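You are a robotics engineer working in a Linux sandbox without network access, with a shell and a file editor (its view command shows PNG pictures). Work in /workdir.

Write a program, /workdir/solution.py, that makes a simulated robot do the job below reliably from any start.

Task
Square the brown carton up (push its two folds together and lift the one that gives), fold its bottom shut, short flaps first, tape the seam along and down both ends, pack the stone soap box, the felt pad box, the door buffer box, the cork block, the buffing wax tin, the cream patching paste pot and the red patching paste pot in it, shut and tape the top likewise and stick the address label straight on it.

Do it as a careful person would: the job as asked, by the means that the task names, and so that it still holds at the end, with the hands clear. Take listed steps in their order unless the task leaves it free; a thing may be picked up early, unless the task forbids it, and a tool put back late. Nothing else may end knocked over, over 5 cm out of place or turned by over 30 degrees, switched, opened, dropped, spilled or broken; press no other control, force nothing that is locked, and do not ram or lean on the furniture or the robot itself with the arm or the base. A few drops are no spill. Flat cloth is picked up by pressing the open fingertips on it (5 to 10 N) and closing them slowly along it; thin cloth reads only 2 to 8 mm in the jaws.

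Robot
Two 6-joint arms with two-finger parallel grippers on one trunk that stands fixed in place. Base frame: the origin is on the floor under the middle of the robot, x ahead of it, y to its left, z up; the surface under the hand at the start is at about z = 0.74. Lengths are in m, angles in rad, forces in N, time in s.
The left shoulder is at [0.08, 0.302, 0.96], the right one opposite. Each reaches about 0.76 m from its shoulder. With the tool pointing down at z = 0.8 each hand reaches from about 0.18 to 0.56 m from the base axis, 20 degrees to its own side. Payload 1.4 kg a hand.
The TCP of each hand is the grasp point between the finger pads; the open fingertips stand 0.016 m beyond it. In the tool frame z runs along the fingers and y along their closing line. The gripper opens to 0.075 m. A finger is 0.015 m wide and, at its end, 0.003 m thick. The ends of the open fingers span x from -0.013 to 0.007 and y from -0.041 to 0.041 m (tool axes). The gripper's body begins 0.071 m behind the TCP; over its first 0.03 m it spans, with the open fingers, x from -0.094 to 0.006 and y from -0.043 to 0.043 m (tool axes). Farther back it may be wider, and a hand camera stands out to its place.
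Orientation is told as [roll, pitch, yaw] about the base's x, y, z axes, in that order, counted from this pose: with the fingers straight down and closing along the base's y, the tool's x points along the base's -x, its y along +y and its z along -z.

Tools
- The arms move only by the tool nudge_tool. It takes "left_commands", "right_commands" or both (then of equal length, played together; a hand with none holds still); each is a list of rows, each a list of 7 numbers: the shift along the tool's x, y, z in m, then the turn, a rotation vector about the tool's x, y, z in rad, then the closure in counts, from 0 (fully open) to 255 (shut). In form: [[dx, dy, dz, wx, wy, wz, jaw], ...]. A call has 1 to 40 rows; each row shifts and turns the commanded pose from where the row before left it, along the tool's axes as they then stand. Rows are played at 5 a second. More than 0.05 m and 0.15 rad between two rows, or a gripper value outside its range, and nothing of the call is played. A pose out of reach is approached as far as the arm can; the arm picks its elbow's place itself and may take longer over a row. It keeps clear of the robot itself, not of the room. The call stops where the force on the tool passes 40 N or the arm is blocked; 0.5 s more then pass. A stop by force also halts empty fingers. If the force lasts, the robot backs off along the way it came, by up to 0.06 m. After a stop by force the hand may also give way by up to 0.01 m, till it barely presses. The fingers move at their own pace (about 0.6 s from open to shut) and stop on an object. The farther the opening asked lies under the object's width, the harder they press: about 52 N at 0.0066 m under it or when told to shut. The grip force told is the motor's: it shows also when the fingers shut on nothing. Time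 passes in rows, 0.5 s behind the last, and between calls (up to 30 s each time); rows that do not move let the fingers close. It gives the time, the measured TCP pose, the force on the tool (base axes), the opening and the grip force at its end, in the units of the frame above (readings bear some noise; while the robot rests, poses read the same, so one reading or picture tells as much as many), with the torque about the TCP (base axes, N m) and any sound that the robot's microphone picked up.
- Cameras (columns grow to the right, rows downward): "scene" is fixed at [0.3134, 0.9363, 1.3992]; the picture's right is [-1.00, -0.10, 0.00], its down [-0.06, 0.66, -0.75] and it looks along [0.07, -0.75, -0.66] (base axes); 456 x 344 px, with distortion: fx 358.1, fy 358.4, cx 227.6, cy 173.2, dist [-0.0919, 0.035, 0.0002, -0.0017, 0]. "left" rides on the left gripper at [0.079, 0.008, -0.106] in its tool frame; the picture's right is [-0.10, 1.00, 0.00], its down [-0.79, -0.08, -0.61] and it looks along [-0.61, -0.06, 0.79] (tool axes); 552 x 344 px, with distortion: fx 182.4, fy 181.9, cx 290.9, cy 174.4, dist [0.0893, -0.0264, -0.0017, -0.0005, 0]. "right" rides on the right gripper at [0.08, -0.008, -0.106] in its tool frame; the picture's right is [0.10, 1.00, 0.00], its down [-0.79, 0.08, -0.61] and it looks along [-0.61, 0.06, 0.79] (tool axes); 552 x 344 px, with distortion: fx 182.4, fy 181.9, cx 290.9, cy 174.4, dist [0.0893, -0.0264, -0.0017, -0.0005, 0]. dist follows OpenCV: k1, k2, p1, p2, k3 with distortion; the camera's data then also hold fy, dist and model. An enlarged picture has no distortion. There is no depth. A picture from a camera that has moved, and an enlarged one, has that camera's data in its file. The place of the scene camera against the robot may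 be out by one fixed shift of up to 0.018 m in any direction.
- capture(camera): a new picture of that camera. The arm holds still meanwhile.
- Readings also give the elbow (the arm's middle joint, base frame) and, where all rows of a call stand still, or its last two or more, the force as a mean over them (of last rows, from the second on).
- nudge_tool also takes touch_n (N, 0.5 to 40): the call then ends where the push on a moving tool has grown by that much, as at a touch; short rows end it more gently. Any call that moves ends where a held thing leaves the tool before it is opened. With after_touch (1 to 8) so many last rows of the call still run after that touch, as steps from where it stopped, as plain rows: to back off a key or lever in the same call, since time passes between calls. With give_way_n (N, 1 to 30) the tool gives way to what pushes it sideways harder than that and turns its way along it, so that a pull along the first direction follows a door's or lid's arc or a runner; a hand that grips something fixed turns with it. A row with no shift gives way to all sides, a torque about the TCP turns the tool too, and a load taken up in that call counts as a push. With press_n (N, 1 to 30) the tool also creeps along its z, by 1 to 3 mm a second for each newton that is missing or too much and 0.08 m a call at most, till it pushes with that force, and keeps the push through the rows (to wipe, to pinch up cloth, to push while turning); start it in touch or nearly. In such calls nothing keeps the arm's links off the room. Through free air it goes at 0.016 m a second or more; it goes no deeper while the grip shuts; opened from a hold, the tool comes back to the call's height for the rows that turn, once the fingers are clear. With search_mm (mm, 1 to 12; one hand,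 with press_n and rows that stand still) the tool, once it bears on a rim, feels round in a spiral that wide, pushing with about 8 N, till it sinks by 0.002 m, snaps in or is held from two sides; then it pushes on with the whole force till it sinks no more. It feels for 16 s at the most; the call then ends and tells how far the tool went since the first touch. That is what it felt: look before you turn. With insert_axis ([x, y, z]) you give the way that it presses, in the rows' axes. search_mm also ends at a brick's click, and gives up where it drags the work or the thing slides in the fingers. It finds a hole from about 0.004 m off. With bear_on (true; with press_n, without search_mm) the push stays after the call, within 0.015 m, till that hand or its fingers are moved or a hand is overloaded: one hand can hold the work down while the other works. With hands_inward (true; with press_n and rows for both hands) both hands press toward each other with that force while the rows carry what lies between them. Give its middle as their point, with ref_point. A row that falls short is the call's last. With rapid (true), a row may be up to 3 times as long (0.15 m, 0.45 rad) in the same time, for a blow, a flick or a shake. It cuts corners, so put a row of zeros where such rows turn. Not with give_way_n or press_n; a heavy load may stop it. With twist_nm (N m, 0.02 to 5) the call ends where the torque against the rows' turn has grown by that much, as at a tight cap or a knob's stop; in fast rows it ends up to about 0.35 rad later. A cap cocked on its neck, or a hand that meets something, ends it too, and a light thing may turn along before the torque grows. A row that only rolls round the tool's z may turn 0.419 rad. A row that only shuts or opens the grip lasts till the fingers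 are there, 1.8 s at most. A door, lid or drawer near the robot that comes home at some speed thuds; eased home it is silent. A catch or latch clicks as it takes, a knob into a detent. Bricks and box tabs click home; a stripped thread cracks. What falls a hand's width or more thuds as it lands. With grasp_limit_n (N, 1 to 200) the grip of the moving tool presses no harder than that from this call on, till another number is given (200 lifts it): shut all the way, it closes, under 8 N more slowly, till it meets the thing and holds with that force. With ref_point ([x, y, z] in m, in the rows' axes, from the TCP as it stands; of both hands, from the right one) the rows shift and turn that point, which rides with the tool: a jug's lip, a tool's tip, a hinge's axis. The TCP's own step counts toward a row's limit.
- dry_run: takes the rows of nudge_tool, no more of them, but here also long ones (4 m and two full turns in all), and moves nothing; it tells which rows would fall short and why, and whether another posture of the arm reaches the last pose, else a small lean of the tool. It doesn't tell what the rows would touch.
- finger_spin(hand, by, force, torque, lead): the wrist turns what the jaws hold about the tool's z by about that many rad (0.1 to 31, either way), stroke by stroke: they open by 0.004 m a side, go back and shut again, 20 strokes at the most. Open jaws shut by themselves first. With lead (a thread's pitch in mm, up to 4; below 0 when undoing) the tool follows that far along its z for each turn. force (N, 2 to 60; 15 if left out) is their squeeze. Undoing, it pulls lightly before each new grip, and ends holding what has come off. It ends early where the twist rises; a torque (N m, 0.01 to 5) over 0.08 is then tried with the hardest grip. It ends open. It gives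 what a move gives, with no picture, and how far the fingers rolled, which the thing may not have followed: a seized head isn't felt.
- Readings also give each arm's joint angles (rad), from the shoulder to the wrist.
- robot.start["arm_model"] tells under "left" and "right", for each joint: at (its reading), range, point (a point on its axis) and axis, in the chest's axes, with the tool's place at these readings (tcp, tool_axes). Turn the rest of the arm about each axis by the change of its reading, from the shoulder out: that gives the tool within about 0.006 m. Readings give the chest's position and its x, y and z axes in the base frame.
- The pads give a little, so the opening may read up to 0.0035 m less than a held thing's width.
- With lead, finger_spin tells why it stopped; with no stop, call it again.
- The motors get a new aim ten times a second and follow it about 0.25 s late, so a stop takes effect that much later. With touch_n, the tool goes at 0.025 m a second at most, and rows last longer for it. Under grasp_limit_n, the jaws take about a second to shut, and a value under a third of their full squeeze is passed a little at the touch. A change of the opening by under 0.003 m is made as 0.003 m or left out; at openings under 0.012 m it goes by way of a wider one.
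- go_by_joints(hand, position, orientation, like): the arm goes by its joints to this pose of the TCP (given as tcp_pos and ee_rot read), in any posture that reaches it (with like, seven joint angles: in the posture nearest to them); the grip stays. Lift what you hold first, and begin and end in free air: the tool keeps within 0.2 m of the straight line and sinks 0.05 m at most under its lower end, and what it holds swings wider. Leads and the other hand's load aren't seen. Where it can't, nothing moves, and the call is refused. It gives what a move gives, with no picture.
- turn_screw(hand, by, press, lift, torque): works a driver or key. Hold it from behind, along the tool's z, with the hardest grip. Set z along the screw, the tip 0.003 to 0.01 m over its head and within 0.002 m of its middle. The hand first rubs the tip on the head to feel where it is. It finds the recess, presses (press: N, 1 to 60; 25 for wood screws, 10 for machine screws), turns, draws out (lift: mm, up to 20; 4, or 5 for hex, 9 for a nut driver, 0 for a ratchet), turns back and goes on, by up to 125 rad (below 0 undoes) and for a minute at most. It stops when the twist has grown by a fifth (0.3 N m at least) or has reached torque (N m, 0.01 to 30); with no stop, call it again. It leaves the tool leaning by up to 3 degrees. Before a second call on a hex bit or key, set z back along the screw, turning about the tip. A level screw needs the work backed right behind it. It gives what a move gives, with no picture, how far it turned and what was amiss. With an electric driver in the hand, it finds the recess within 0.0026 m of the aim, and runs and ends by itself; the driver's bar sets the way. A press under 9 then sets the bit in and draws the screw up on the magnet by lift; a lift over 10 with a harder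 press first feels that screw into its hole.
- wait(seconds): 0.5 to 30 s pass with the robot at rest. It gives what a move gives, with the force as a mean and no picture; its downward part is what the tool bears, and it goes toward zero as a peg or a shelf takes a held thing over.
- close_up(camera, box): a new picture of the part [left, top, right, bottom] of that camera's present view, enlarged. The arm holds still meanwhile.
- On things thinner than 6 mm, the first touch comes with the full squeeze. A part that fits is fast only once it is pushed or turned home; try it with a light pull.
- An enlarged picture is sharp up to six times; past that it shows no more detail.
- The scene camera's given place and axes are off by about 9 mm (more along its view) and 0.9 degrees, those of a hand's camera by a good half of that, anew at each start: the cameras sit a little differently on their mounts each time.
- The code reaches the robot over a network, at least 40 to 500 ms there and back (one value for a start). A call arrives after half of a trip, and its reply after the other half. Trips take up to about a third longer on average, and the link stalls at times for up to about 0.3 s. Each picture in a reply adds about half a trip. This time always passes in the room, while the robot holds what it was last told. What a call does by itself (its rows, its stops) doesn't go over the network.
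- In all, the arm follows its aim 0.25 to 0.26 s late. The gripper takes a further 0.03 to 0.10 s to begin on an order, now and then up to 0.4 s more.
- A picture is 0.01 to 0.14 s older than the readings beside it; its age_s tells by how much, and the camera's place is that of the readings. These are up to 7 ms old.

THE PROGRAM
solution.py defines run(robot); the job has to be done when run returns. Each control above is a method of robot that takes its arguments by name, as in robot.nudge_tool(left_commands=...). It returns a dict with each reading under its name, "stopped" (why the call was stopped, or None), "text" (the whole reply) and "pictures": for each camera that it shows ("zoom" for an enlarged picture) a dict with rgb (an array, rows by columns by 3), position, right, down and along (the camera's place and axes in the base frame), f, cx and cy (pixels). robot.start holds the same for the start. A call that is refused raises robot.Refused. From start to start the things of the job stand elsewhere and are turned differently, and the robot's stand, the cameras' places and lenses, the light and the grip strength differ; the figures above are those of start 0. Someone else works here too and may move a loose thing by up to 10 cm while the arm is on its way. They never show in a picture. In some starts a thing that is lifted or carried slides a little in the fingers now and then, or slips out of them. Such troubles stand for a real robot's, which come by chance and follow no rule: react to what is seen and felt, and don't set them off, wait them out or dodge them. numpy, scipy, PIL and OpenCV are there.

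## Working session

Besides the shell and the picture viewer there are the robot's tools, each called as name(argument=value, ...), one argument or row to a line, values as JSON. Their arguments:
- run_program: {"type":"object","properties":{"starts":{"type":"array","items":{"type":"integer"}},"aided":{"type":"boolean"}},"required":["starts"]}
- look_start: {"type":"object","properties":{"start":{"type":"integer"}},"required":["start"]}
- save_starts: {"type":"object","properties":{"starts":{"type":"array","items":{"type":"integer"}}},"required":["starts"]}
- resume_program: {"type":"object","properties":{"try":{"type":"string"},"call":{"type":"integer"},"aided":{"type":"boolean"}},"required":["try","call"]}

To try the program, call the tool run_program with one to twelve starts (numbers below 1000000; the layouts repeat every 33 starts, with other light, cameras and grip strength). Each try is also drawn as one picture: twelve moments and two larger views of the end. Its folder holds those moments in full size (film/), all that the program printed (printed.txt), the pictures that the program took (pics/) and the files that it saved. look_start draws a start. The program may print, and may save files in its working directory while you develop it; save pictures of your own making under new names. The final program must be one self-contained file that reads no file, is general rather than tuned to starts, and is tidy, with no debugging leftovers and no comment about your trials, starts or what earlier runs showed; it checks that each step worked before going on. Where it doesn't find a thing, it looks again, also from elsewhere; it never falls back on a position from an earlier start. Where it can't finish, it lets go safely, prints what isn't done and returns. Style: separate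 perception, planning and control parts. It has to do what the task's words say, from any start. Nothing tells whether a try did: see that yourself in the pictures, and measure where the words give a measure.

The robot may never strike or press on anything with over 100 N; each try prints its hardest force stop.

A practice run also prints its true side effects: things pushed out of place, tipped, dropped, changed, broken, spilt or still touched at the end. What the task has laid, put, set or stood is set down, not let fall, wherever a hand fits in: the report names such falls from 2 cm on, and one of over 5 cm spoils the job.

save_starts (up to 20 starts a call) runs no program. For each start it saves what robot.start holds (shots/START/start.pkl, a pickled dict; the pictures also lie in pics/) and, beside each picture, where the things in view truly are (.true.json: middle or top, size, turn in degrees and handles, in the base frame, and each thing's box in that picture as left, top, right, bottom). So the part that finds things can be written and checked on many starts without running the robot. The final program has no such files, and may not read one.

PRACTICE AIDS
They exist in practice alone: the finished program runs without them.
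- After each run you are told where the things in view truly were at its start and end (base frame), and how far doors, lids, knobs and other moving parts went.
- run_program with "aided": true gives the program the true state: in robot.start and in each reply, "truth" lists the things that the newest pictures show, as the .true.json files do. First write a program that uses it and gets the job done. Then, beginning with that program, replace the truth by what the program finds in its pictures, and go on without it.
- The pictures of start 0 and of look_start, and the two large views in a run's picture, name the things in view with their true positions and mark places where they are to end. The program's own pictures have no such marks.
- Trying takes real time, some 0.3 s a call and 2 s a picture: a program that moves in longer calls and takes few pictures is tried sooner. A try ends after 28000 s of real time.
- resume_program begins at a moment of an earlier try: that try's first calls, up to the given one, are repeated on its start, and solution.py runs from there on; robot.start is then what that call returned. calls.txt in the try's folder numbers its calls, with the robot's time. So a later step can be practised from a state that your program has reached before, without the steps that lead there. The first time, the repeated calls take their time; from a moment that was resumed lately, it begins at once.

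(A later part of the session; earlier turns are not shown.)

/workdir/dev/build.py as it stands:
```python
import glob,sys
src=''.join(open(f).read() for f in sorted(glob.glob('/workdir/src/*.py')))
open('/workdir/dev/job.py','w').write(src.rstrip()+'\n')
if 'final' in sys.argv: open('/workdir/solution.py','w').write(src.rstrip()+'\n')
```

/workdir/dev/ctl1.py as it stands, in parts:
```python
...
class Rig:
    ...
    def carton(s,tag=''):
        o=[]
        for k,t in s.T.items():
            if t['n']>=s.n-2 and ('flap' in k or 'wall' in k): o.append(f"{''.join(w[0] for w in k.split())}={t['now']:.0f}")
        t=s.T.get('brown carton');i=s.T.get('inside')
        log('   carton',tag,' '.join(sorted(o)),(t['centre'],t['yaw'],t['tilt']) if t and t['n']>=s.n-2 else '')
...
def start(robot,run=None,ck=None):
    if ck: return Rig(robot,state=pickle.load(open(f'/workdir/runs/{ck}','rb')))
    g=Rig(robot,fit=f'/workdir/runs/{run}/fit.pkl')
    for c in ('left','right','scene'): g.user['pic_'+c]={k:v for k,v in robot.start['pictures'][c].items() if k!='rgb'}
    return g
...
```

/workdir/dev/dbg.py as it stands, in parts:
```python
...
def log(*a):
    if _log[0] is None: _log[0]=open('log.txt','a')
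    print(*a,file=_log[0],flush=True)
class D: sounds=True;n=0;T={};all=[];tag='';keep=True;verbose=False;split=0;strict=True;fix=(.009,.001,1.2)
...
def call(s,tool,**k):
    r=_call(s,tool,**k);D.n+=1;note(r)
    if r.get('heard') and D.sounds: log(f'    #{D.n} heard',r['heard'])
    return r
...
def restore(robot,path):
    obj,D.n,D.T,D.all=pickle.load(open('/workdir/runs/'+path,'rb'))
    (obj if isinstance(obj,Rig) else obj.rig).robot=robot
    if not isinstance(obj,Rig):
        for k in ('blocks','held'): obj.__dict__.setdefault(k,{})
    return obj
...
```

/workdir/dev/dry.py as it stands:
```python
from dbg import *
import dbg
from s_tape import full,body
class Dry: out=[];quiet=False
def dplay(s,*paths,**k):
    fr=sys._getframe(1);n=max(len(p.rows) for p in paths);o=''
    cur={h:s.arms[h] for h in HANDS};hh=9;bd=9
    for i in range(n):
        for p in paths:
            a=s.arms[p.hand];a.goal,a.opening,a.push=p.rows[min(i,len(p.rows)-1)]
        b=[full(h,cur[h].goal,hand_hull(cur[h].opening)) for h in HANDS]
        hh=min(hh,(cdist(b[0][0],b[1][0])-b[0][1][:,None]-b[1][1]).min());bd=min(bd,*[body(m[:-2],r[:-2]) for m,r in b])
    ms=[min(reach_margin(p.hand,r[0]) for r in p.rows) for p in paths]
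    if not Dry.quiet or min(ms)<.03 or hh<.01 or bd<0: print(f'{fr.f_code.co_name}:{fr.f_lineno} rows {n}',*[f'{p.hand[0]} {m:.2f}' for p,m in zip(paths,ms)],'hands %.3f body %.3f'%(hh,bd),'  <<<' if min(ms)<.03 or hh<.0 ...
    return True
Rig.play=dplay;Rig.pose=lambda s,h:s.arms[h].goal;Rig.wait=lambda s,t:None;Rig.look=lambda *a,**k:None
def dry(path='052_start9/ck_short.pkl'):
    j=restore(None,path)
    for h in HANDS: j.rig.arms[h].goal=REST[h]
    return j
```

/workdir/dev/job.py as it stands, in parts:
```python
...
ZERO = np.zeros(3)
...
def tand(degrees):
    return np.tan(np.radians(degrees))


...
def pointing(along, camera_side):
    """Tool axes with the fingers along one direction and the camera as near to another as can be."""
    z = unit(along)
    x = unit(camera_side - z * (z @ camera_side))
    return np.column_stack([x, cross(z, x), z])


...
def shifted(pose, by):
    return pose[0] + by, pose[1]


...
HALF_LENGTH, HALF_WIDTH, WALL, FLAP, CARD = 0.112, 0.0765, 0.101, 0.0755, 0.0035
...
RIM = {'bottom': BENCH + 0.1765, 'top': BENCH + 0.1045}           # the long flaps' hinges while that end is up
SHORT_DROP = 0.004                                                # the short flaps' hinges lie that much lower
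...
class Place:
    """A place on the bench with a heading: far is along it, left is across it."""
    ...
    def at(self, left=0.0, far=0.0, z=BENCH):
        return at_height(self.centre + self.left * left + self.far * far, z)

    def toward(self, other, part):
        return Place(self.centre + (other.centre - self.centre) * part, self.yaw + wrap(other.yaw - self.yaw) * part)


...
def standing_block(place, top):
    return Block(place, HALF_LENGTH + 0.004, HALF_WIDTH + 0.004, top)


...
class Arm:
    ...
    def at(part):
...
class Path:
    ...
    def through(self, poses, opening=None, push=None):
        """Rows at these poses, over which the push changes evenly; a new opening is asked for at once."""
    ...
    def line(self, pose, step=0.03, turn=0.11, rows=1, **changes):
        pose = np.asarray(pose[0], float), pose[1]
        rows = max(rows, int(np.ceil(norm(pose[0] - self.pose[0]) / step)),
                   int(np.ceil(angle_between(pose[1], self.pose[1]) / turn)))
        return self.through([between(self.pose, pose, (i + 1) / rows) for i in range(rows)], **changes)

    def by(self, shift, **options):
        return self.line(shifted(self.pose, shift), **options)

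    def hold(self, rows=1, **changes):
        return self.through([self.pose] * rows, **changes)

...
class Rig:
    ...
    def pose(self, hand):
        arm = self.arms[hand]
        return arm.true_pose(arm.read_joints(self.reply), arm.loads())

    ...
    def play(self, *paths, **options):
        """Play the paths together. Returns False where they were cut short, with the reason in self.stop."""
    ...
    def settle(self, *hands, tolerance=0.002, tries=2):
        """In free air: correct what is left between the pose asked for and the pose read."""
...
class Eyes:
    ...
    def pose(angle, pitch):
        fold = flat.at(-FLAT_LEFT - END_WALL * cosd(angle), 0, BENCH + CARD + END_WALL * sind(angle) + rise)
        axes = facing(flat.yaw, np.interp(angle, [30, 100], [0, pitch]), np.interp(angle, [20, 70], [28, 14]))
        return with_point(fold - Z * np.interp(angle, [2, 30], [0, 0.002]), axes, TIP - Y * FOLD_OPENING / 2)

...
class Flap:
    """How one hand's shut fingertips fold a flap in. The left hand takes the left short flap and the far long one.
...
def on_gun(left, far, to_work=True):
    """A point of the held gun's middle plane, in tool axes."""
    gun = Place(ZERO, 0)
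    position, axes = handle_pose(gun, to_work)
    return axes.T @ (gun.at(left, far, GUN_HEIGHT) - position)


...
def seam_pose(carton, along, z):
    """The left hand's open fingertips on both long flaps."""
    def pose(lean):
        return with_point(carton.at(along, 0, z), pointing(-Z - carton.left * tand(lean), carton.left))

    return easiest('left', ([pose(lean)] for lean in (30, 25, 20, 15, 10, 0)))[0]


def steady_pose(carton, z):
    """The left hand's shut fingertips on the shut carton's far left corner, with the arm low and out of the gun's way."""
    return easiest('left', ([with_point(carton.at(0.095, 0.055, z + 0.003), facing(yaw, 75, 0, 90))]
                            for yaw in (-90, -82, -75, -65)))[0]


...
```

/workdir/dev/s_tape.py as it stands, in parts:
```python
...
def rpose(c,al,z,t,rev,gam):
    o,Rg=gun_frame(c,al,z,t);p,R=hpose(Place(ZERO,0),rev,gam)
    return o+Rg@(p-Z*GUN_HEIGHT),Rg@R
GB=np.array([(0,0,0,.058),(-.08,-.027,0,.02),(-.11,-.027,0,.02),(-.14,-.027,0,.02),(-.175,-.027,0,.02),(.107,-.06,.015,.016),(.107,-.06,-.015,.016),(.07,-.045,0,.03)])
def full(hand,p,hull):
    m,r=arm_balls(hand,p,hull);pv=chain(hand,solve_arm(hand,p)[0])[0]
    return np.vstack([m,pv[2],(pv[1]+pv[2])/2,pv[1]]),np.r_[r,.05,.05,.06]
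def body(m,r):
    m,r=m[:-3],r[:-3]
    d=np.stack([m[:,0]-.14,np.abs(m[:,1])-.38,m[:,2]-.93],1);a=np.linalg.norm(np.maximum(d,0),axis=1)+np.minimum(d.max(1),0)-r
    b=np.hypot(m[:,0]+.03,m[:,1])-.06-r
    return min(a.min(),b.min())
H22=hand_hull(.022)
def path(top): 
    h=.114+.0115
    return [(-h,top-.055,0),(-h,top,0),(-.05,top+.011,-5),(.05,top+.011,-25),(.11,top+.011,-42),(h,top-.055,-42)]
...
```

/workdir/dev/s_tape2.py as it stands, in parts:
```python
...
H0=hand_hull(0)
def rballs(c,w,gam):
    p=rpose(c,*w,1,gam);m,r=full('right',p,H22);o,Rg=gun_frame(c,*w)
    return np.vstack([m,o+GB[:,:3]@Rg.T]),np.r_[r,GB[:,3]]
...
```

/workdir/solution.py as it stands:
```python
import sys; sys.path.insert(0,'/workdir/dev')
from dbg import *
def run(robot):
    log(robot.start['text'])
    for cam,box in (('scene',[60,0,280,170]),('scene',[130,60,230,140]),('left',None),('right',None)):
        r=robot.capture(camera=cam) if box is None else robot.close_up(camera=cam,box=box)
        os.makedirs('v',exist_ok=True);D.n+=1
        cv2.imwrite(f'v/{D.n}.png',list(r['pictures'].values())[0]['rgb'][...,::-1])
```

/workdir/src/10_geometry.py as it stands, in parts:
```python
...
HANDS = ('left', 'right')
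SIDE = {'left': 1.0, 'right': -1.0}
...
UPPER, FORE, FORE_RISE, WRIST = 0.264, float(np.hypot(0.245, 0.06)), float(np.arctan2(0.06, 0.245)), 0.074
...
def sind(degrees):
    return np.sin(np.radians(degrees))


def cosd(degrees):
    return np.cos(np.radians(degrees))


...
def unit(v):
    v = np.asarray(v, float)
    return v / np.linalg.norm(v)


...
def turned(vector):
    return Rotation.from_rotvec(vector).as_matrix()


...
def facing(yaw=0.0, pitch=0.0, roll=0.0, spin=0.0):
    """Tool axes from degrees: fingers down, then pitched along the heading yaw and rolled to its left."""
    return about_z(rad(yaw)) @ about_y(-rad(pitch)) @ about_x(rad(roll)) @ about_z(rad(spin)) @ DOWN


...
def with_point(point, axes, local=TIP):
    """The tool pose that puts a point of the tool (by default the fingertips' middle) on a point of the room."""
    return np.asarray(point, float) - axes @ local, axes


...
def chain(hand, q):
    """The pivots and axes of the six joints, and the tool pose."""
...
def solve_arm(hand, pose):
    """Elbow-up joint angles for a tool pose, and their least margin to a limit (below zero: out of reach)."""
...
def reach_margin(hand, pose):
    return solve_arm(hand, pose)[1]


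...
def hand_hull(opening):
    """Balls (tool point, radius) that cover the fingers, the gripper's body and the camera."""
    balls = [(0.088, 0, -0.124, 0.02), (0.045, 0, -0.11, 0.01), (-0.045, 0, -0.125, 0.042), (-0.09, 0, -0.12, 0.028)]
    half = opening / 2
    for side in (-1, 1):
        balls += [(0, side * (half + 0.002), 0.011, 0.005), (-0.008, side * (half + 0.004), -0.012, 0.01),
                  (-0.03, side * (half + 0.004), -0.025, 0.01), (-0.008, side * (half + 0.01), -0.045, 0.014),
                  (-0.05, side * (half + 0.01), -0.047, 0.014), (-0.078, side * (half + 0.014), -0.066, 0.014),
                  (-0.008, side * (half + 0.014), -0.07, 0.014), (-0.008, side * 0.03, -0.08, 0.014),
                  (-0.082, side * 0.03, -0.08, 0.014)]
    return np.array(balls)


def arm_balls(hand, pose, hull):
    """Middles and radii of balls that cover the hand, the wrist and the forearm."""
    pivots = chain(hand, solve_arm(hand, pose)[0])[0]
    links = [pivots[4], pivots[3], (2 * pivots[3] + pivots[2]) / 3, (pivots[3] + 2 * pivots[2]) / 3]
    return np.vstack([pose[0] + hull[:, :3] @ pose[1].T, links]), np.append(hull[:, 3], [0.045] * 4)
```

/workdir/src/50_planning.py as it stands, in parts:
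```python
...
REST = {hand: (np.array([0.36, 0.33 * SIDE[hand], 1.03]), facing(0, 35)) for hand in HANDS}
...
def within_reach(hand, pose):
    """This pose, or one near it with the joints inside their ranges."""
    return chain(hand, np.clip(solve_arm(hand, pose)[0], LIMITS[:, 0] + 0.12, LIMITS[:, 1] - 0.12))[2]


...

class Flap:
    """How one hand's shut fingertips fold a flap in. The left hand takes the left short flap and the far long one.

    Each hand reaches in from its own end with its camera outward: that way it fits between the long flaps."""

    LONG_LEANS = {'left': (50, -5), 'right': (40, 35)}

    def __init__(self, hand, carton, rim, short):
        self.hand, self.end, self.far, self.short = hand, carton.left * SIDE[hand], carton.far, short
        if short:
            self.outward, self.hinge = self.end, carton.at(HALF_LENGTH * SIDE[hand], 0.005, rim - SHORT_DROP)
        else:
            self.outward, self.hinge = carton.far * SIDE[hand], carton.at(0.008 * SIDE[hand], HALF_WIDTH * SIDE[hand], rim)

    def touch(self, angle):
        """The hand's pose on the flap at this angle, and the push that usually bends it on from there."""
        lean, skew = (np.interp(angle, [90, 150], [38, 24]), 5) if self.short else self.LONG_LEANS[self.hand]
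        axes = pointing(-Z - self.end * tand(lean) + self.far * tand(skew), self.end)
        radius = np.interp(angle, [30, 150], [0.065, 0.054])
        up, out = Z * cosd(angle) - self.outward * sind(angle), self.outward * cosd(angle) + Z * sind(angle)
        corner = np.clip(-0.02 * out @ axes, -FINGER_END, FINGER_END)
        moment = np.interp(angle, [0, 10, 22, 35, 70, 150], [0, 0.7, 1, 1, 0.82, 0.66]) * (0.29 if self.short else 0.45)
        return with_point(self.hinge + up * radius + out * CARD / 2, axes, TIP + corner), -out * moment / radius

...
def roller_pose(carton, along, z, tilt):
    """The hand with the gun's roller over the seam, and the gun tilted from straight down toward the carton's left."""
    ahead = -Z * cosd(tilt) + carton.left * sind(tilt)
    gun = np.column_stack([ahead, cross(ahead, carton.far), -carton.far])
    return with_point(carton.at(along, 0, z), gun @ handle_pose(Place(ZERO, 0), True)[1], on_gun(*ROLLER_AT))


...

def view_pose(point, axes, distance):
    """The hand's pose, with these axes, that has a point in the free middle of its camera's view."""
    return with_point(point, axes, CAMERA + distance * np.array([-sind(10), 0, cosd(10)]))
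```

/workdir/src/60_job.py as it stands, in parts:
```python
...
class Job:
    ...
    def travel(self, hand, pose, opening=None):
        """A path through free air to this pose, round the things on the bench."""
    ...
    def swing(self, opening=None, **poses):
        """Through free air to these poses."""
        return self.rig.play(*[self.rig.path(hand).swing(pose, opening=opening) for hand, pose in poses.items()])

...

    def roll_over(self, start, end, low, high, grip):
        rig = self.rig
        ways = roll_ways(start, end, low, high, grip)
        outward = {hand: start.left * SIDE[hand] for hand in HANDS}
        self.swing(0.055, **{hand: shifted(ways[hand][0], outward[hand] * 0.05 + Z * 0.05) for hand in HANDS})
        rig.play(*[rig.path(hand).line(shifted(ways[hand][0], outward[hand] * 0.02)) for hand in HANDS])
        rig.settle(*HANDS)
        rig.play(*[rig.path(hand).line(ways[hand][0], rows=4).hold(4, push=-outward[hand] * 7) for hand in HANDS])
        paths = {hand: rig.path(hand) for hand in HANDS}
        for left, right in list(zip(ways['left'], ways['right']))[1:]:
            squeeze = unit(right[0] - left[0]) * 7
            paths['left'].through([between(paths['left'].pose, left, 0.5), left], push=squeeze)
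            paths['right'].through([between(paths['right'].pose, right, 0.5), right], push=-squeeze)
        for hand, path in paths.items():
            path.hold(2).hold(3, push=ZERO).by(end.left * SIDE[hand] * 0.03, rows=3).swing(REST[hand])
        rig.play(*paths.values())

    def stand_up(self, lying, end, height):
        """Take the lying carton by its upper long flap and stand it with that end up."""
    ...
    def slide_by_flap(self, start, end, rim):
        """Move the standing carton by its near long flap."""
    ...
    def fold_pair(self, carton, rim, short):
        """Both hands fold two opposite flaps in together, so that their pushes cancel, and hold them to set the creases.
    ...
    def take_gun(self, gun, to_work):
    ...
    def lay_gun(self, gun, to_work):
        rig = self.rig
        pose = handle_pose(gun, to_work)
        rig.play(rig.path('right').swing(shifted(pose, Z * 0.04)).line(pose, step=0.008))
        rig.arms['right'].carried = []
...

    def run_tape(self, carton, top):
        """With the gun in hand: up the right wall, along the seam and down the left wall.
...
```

View /workdir/tmp/m.png

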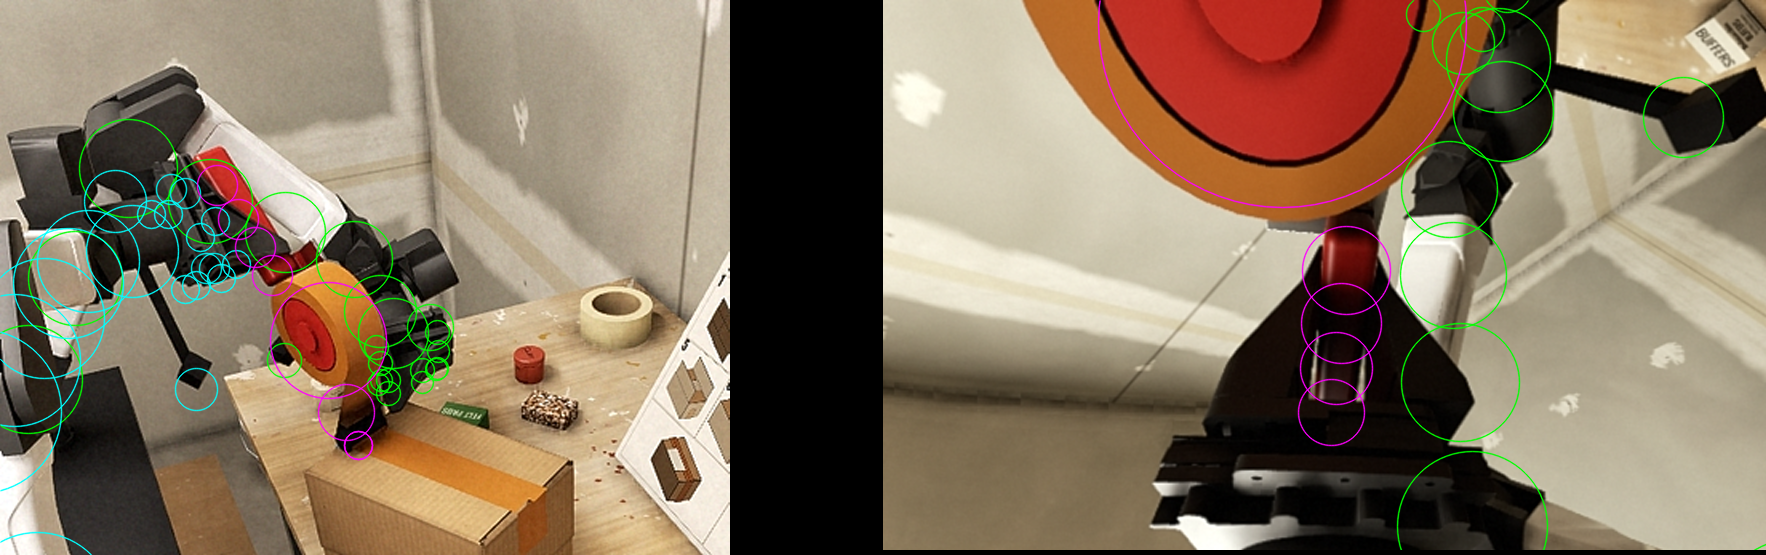

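```bash
cd /workdir; python3 - <<'EOF'
s=open('src/10_geometry.py').read()
s=s.replace(", (-0.045, 0, -0.125, 0.042), (-0.09, 0, -0.12, 0.028)]",", (-0.045, 0, -0.125, 0.042)]")
old=s[s.index("def arm_balls"):]
new='''def arm_balls(hand, pose, hull):
    """Middles and radii of balls that cover the hand, the wrist with its motor, the forearm and the elbow."""
    pivots, joint_axes, _ = chain(hand, solve_arm(hand, pose)[0])
    elbow, wrist, centre = pivots[2:5]
    crook = wrist + turned(joint_axes[1] * FORE_RISE) @ unit(elbow - wrist) * 0.245
    links = [centre, centre + joint_axes[4] * SIDE[hand] * 0.06, wrist, (2 * wrist + crook) / 3, (wrist + 2 * crook) / 3,
             crook, elbow]
    return (np.vstack([pose[0] + hull[:, :3] @ pose[1].T, links]),
            np.append(hull[:, 3], [0.045, 0.04, 0.045, 0.045, 0.045, 0.055, 0.055]))


'''
s=s.replace(old,new)
open('src/10_geometry.py','w').write(s)
s=open('dev/s_tape.py').read()
s=s.replace("return np.vstack([m,pv[2],(pv[1]+pv[2])/2,pv[1]]),np.r_[r,.05,.05,.06]","return np.vstack([m,(pv[1]+pv[2]*3)/4,(pv[1]+pv[2])/2,pv[1]]),np.r_[r,.045,.045,.06]")
open('dev/s_tape.py','w').write(s)
s=open('dev/dbg.py').read()
s=s.replace("    if r.get('heard') and D.sounds","    for l in r.get('text','').split('\\n'):\n        if l and ':' not in l[:45] and tool not in('capture','close_up'): log(f'    #{D.n} NOTE',l)\n    if r.get('heard') and D.sounds")
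open('dev/dbg.py','w').write(s)
EOF
python3 dev/build.py; cd dev; python3 - <<'EOF'
from s_tape2 import *
j=restore(None,'066_start9/ck_taped.pkl');g=j.rig
g.reply={'left_tcp_pos':[0.4279, 0.099, 0.9215],'left_ee_rot':[-1.319, 0.054, -0.01],'left_joint angles':[0.098, 0.674, 0.0, 1.702, 0.49, 0.262, 0.342],
'right_tcp_pos':[0.3399, 0.1286, 1.0983],'right_ee_rot':[-1.375, -0.848, 1.689],'right_joint angles':[1.295, 0.344, 0.0, 1.616, -0.145, 2.585, -0.503]}
P={h:g.pose(h) for h in HANDS}
L=full('left',P['left'],hand_hull(0));Rr=full('right',P['right'],H22);print(L[0][-10:].round(3))
p,R=P['right'];G=np.array([p+R@on_gun(w,u) for u,w,_,r in GB]),GB[:,3]
for nm,B in(('hand',Rr),('gun',G)):
    d=cdist(L[0],B[0])-L[1][:,None]-B[1];i,k=np.unravel_index(d.argmin(),d.shape);print(nm,d.min().round(3),i,L[0][i].round(3),k,B[0][k].round(3))
for a in (30,38,45,52):
  for cx,cy in ((.42,-.02),(.46,-.02),(.44,-.06),(.44,.02)):
    c=Place([cx,cy],a);o=[]
    for top in (.918,.846):
        bs=[rballs(c,w,10) for w in [(.12,top+.011,-36),(h+.01,top-.055,-36)]]
        B=np.vstack([b[0] for b in bs]);R=np.concatenate([b[1] for b in bs])
        p=steady_pose(c,top);m,r=full('left',p,H0);o.append((cdist(m[-8:],B)-r[-8:,None]-R).min())
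    gm=min(reach_margin('right',rpose(c,*w,1,10)) for top in(.918,.846) for w in path(top));bd=min(body(*[v[:-2] for v in full('right',rpose(c,*w,1,10),H22)]) for top in(.918,.846) for w in path(top))
    best=[]
    for yaw in range(-60,61,15):
      for pitch in (35,50):
        for spin in (0,45,-45,90,-90):
            f=[Flap('right',c,rim,False) for rim in RIM.values()]
            best.append((round(min(reach_margin('right',with_point(q.hinge+(Z*cosd(an)-q.outward*sind(an))*.062,facing(a+yaw,pitch,0,spin))) for q in f for an in(-20,20,90)),2),yaw,pitch,spin))
    print(a,cx,cy,np.round(o,3),'gun %.2f body %.3f'%(gm,bd),'seam %.2f'%reach_margin('left',seam_pose(c,.07,.99)),[b for b in best if b[2:]==(50,0)][4:],)
EOF
```

```text
[[0.478 0.267 0.961]
 [0.535 0.263 0.98 ]
 [0.455 0.269 1.032]
 [0.399 0.273 1.091]
 [0.343 0.278 1.15 ]
 [0.286 0.282 1.209]
 [0.243 0.286 1.167]
 [0.202 0.289 1.115]
 [0.161 0.292 1.064]
 [0.08  0.298 0.96 ]]
hand 0.029 27 [0.243 0.286 1.167] 20 [0.246 0.189 1.156]
gun 0.028 26 [0.286 0.282 1.209] 4 [0.312 0.189 1.171]
30 0.42 -0.02 [0.014 0.017] gun 0.58 body 0.035 seam 0.61 [(0.57, 0, 50, 0), (0.56, 15, 50, 0), (0.62, 30, 50, 0), (0.73, 45, 50, 0), (0.75, 60, 50, 0)]
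30 0.46 -0.02 [0.012 0.017] gun 0.66 body 0.049 seam 0.56 [(0.67, 0, 50, 0), (0.68, 15, 50, 0), (0.75, 30, 50, 0), (0.88, 45, 50, 0), (0.67, 60, 50, 0)]
30 0.44 -0.06 [0.025 0.033] gun 0.65 body 0.040 seam 0.57 [(0.53, 0, 50, 0), (0.56, 15, 50, 0), (0.64, 30, 50, 0), (0.78, 45, 50, 0), (0.58, 60, 50, 0)]
30 0.44 0.02 [-0.011 -0.009] gun 0.60 body 0.040 seam 0.59 [(0.72, 0, 50, 0), (0.7, 15, 50, 0), (0.75, 30, 50, 0), (0.85, 45, 50, 0), (0.78, 60, 50, 0)]
38 0.42 -0.02 [0.033 0.035] gun 0.69 body 0.034 seam 0.65 [(0.56, 0, 50, 0), (0.59, 15, 50, 0), (0.69, 30, 50, 0), (0.79, 45, 50, 0), (0.52, 60, 50, 0)]
38 0.46 -0.02 [0.027 0.029] gun 0.76 body 0.040 seam 0.61 [(0.67, 0, 50, 0), (0.72, 15, 50, 0), (0.83, 30, 50, 0), (0.77, 45, 50, 0), (0.44, 60, 50, 0)]
38 0.44 -0.06 [0.049 0.052] gun 0.69 body 0.035 seam 0.61 [(0.55, 0, 50, 0), (0.61, 15, 50, 0), (0.74, 30, 50, 0), (0.69, 45, 50, 0), (0.34, 60, 50, 0)]
38 0.44 0.02 [0.01  0.008] gun 0.72 body 0.035 seam 0.64 [(0.7, 0, 50, 0), (0.72, 15, 50, 0), (0.81, 30, 50, 0), (0.84, 45, 50, 0), (0.59, 60, 50, 0)]
45 0.42 -0.02 [0.05  0.056] gun 0.67 body 0.030 seam 0.67 [(0.58, 0, 50, 0), (0.65, 15, 50, 0), (0.78, 30, 50, 0), (0.66, 45, 50, 0), (0.3, 60, 50, 0)]
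45 0.46 -0.02 [0.047 0.048] gun 0.67 body 0.036 seam 0.63 [(0.71, 0, 50, 0), (0.79, 15, 50, 0), (0.83, 30, 50, 0), (0.6, 45, 50, 0), (0.2, 60, 50, 0)]
45 0.44 -0.06 [0.069 0.071] gun 0.61 body 0.034 seam 0.62 [(0.59, 0, 50, 0), (0.69, 15, 50, 0), (0.78, 30, 50, 0), (0.49, 45, 50, 0), (0.13, 60, 50, 0)]
45 0.44 0.02 [0.024 0.031] gun 0.75 body 0.034 seam 0.66 [(0.71, 0, 50, 0), (0.77, 15, 50, 0), (0.89, 30, 50, 0), (0.75, 45, 50, 0), (0.37, 60, 50, 0)]
52 0.42 -0.02 [0.071 0.08 ] gun 0.59 body 0.019 seam 0.67 [(0.63, 0, 50, 0), (0.73, 15, 50, 0), (0.77, 30, 50, 0), (0.46, 45, 50, 0), (0.09, 60, 50, 0)]
52 0.46 -0.02 [0.07  0.071] gun 0.59 body 0.035 seam 0.64 [(0.76, 0, 50, 0), (0.89, 15, 50, 0), (0.75, 30, 50, 0), (0.38, 45, 50, 0), (-0.05, 60, 50, 0)]
52 0.44 -0.06 [0.092 0.094] gun 0.53 body 0.034 seam 0.62 [(0.66, 0, 50, 0), (0.79, 15, 50, 0), (0.64, 30, 50, 0), (0.28, 45, 50, 0), (-0.07, 60, 50, 0)]
52 0.44 0.02 [0.045 0.056] gun 0.66 body 0.034 seam 0.68 [(0.75, 0, 50, 0), (0.85, 15, 50, 0), (0.81, 30, 50, 0), (0.55, 45, 50, 0), (0.12, 60, 50, 0)]
```

```bash
cd /workdir; python3 - <<'EOF'
s=open('src/50_planning.py').read()
s=s.replace("""        lean, skew = (np.interp(angle, [90, 150], [38, 24]), 5) if self.short else self.LONG_LEANS[self.hand]
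        axes = pointing(-Z - self.end * tand(lean) + self.far * tand(skew), self.end)
""","""        lean, skew = (np.interp(angle, [90, 150], [38, 24]), 5) if self.short else (57, -12)
        axes = pointing(-Z - self.end * tand(lean) + self.aside * tand(skew), self.end)
""")
old=s[s.index("class Flap:"):s.index("    def touch(self, angle)")]
s=s.replace(old,'''class Flap:
    """How one hand's shut fingertips fold a flap in. The left hand takes the left short flap and the far long one.

    Each hand reaches in from its own side with its camera outward: that way it fits between the long flaps."""

    def __init__(self, hand, carton, rim, short):
        self.short, self.end, self.aside = short, carton.left * SIDE[hand], carton.far
        if short:
            self.outward, self.hinge = self.end, carton.at(HALF_LENGTH * SIDE[hand], 0.005, rim - SHORT_DROP)
        else:
            self.outward, self.hinge = carton.far * SIDE[hand], carton.at(0, HALF_WIDTH * SIDE[hand], rim)
            if hand == 'right':
                self.end, self.aside = -carton.far, -carton.left

''')
s=s.replace("def view_pose(",'''def swivel_pose(hand, carton, z):
    """Shut fingertips on one end of the shut carton's top."""
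    return with_point(carton.at(0.09 * SIDE[hand], 0, z), facing(-50 if hand == 'left' else 25, 22))


def view_pose(''')
open('src/50_planning.py','w').write(s)
s=open('src/60_job.py').read()
s=s.replace("    def roll_over(",'''    def swivel(self, start, end, top):
        """Turn the shut carton where it stands, with a hand on each end of its top."""
        rig = self.rig
        rig.play(*[self.travel(hand, swivel_pose(hand, start, top + 0.03), 0) for hand in HANDS])
        rig.settle(*HANDS)
        paths = []
        for hand in HANDS:
            path = rig.path(hand).line(swivel_pose(hand, start, top), rows=3).hold(2, push=-Z * 4)
            path.through([swivel_pose(hand, start.toward(end, part), top) for part in np.linspace(0, 1, 13)[1:]])
            paths.append(path.hold(2).hold(2, push=ZERO).by(Z * 0.05))
        rig.play(*paths)
        self.blocks['carton'] = standing_block(end, top)

    def roll_over(''')
s=s.replace("""        self.swing(0.055, **{hand: shifted(ways[hand][0], outward[hand] * 0.05 + Z * 0.05) for hand in HANDS})
""","""        rig.play(*[self.travel(hand, shifted(ways[hand][0], outward[hand] * 0.04 + Z * 0.03), 0.055) for hand in HANDS])
""")
open('src/60_job.py','w').write(s)
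EOF
python3 dev/build.py; cd dev; python3 - <<'EOF'
from dry import *
for rim in RIM.values():
    j=dry();g=j.rig;Dry.quiet=True
    c=Place([.42,0],10);j.blocks['carton']=standing_block(c,rim+FLAP)
    e=Place([.44,-.03],52)
    j.slide_by_flap(c,e,rim);Dry.quiet=0;j.fold_pair(e,rim,False);Dry.quiet=1;j.blocks['carton']=standing_block(e,rim+.05)
    g.play(*[j.travel(h,REST[h]) for h in HANDS])
    j.take_gun(Place([.49,-.37],70),True)
    g.play(g.path('right').line(within_reach('right',shifted(g.arms['right'].goal,[-0.08,0,0.1]))).swing(roller_pose(e,-0.15,1.0,5)))
    j.run_tape(e,rim+CARD/2)
j.lay_gun(Place([.49,-.37],70),True)
for cx in (.42,.45):
  for ex in (.46,.49):
    print(cx,ex)
    j.blocks['carton']=standing_block(e,.918)
    f=Place([cx,0],0);j.swivel(e,f,.918);l=Place([ex,0],0)
    j.roll_over(f,l,(-.078,-.126),(.078,.054),np.array([0,-.005]))
    j.stand_up(l,Place([.42,0],8),.1045)
EOF
```

```text
fold_pair:1134 rows 8 l 0.56 r 0.72 hands 0.174 body 0.112 
fold_pair:1139 rows 9 l 1.20 r 0.81 hands 0.112 body 0.126 
fold_pair:1139 rows 4 l 1.19 r 0.93 hands 0.079 body 0.151 
fold_pair:1139 rows 4 l 1.15 r 0.97 hands 0.052 body 0.160 
fold_pair:1139 rows 6 l 1.08 r 0.96 hands 0.026 body 0.165 
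fold_pair:1139 rows 3 l 1.04 r 0.92 hands 0.021 body 0.162 
fold_pair:1150 rows 11 l 1.06 r 0.94 hands 0.021 body 0.162 
fold_pair:1134 rows 8 l 0.91 r 0.60 hands 0.184 body 0.088 
fold_pair:1139 rows 9 l 1.05 r 0.61 hands 0.112 body 0.118 
fold_pair:1139 rows 4 l 1.02 r 0.74 hands 0.079 body 0.144 
fold_pair:1139 rows 4 l 0.99 r 0.79 hands 0.052 body 0.154 
fold_pair:1139 rows 6 l 0.95 r 0.82 hands 0.026 body 0.163 
fold_pair:1139 rows 3 l 0.93 r 0.80 hands 0.021 body 0.158 
fold_pair:1150 rows 12 l 0.94 r 0.81 hands 0.021 body 0.159 
0.42 0.46
stand_up:1092 rows 28 l 0.01 hands 0.268 body -0.039   <<<
0.42 0.49
stand_up:1092 rows 28 l 0.04 hands 0.274 body -0.024   <<<
0.45 0.46
stand_up:1092 rows 28 l 0.01 hands 0.268 body -0.039   <<<
0.45 0.49
stand_up:1092 rows 28 l 0.04 hands 0.274 body -0.024   <<<
```

```bash
cd /workdir; ls; ls src dev; wc -l src/*; cat runs/066_start9/solution.py
```

```text
dev
pics
runs
shots
solution.py
src
start0
tmp
dev:
__pycache__
build.py
cal2.py
cal3.py
cal4.py
cal5.py
cal6.py
calib_fit.py
calib_study.py
calposes.pkl
cam0.py
ctl0.py
ctl1.py
dbg.py
dry.py
gen_cal.py
gen_cal2.py
job.py
kin.py
kp_fit.py
lay.py
layouts.py
lg.sh
mos.py
ov.py
s_roll.py
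s_tape.py
s_tape2.py
s_tape3.py
s_tape4.py
search_gun.py
servo_fit.py
t1.py
t2.py
t3.py
t4.py
t5.py
t6.py
t7.py
tp.py

src:
00_head.py
10_geometry.py
15_things.py
20_control.py
30_calibration.py
40_eyes.py
50_planning.py
60_job.py
   16 src/00_head.py
  204 src/10_geometry.py
   50 src/15_things.py
  261 src/20_control.py
  197 src/30_calibration.py
    5 src/40_eyes.py
  222 src/50_planning.py
  259 src/60_job.py
 1214 total
import sys; sys.path.insert(0,'/workdir/dev')
from dbg import *
def run(robot):
    j=restore(robot,'052_start9/ck_short.pkl');g=rig=j.rig
    D.verbose=True
    c=t_stand();log(c.centre,c.yaw);j.blocks['carton']=standing_block(c,0.995)
    g.play(*[j.travel(h,REST[h]) for h in HANDS])
    j.slide_by_flap(c,Place([.44,-.02],30),RIM['bottom']);g.look('scene')
    c=t_stand();log(c.centre,c.yaw);ckpt(j,'slid')
    j.fold_pair(c,RIM['bottom'],False);zoom(g,c.at(0,0,.93),.2)
    if D.T['back bottom flap']['now']<45: return
    c=t_stand();j.blocks['carton']=standing_block(c,0.965)
    g.play(*[j.travel(h,REST[h]) for h in HANDS]);g.look('right');ckpt(j,'long')
    gun=t_gun()
    j.take_gun(gun,False)
    spot=Place(gun.at(0,-0.05),70)
    j.lay_gun(spot,False);g.look('scene')
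    gun=t_gun();ckpt(j,'turned')
    j.take_gun(gun,True)
    g.play(g.path('right').line(within_reach('right',shifted(g.arms['right'].goal,[-0.08,0,0.1]))).swing(roller_pose(c,-0.2,0.95,5)))
    g.look('scene');ckpt(j,'gun')
    j.run_tape(c,RIM['bottom']+CARD/2);zoom(g,c.at(0,0,.93),.2);g.look('left');ckpt(j,'taped')
```

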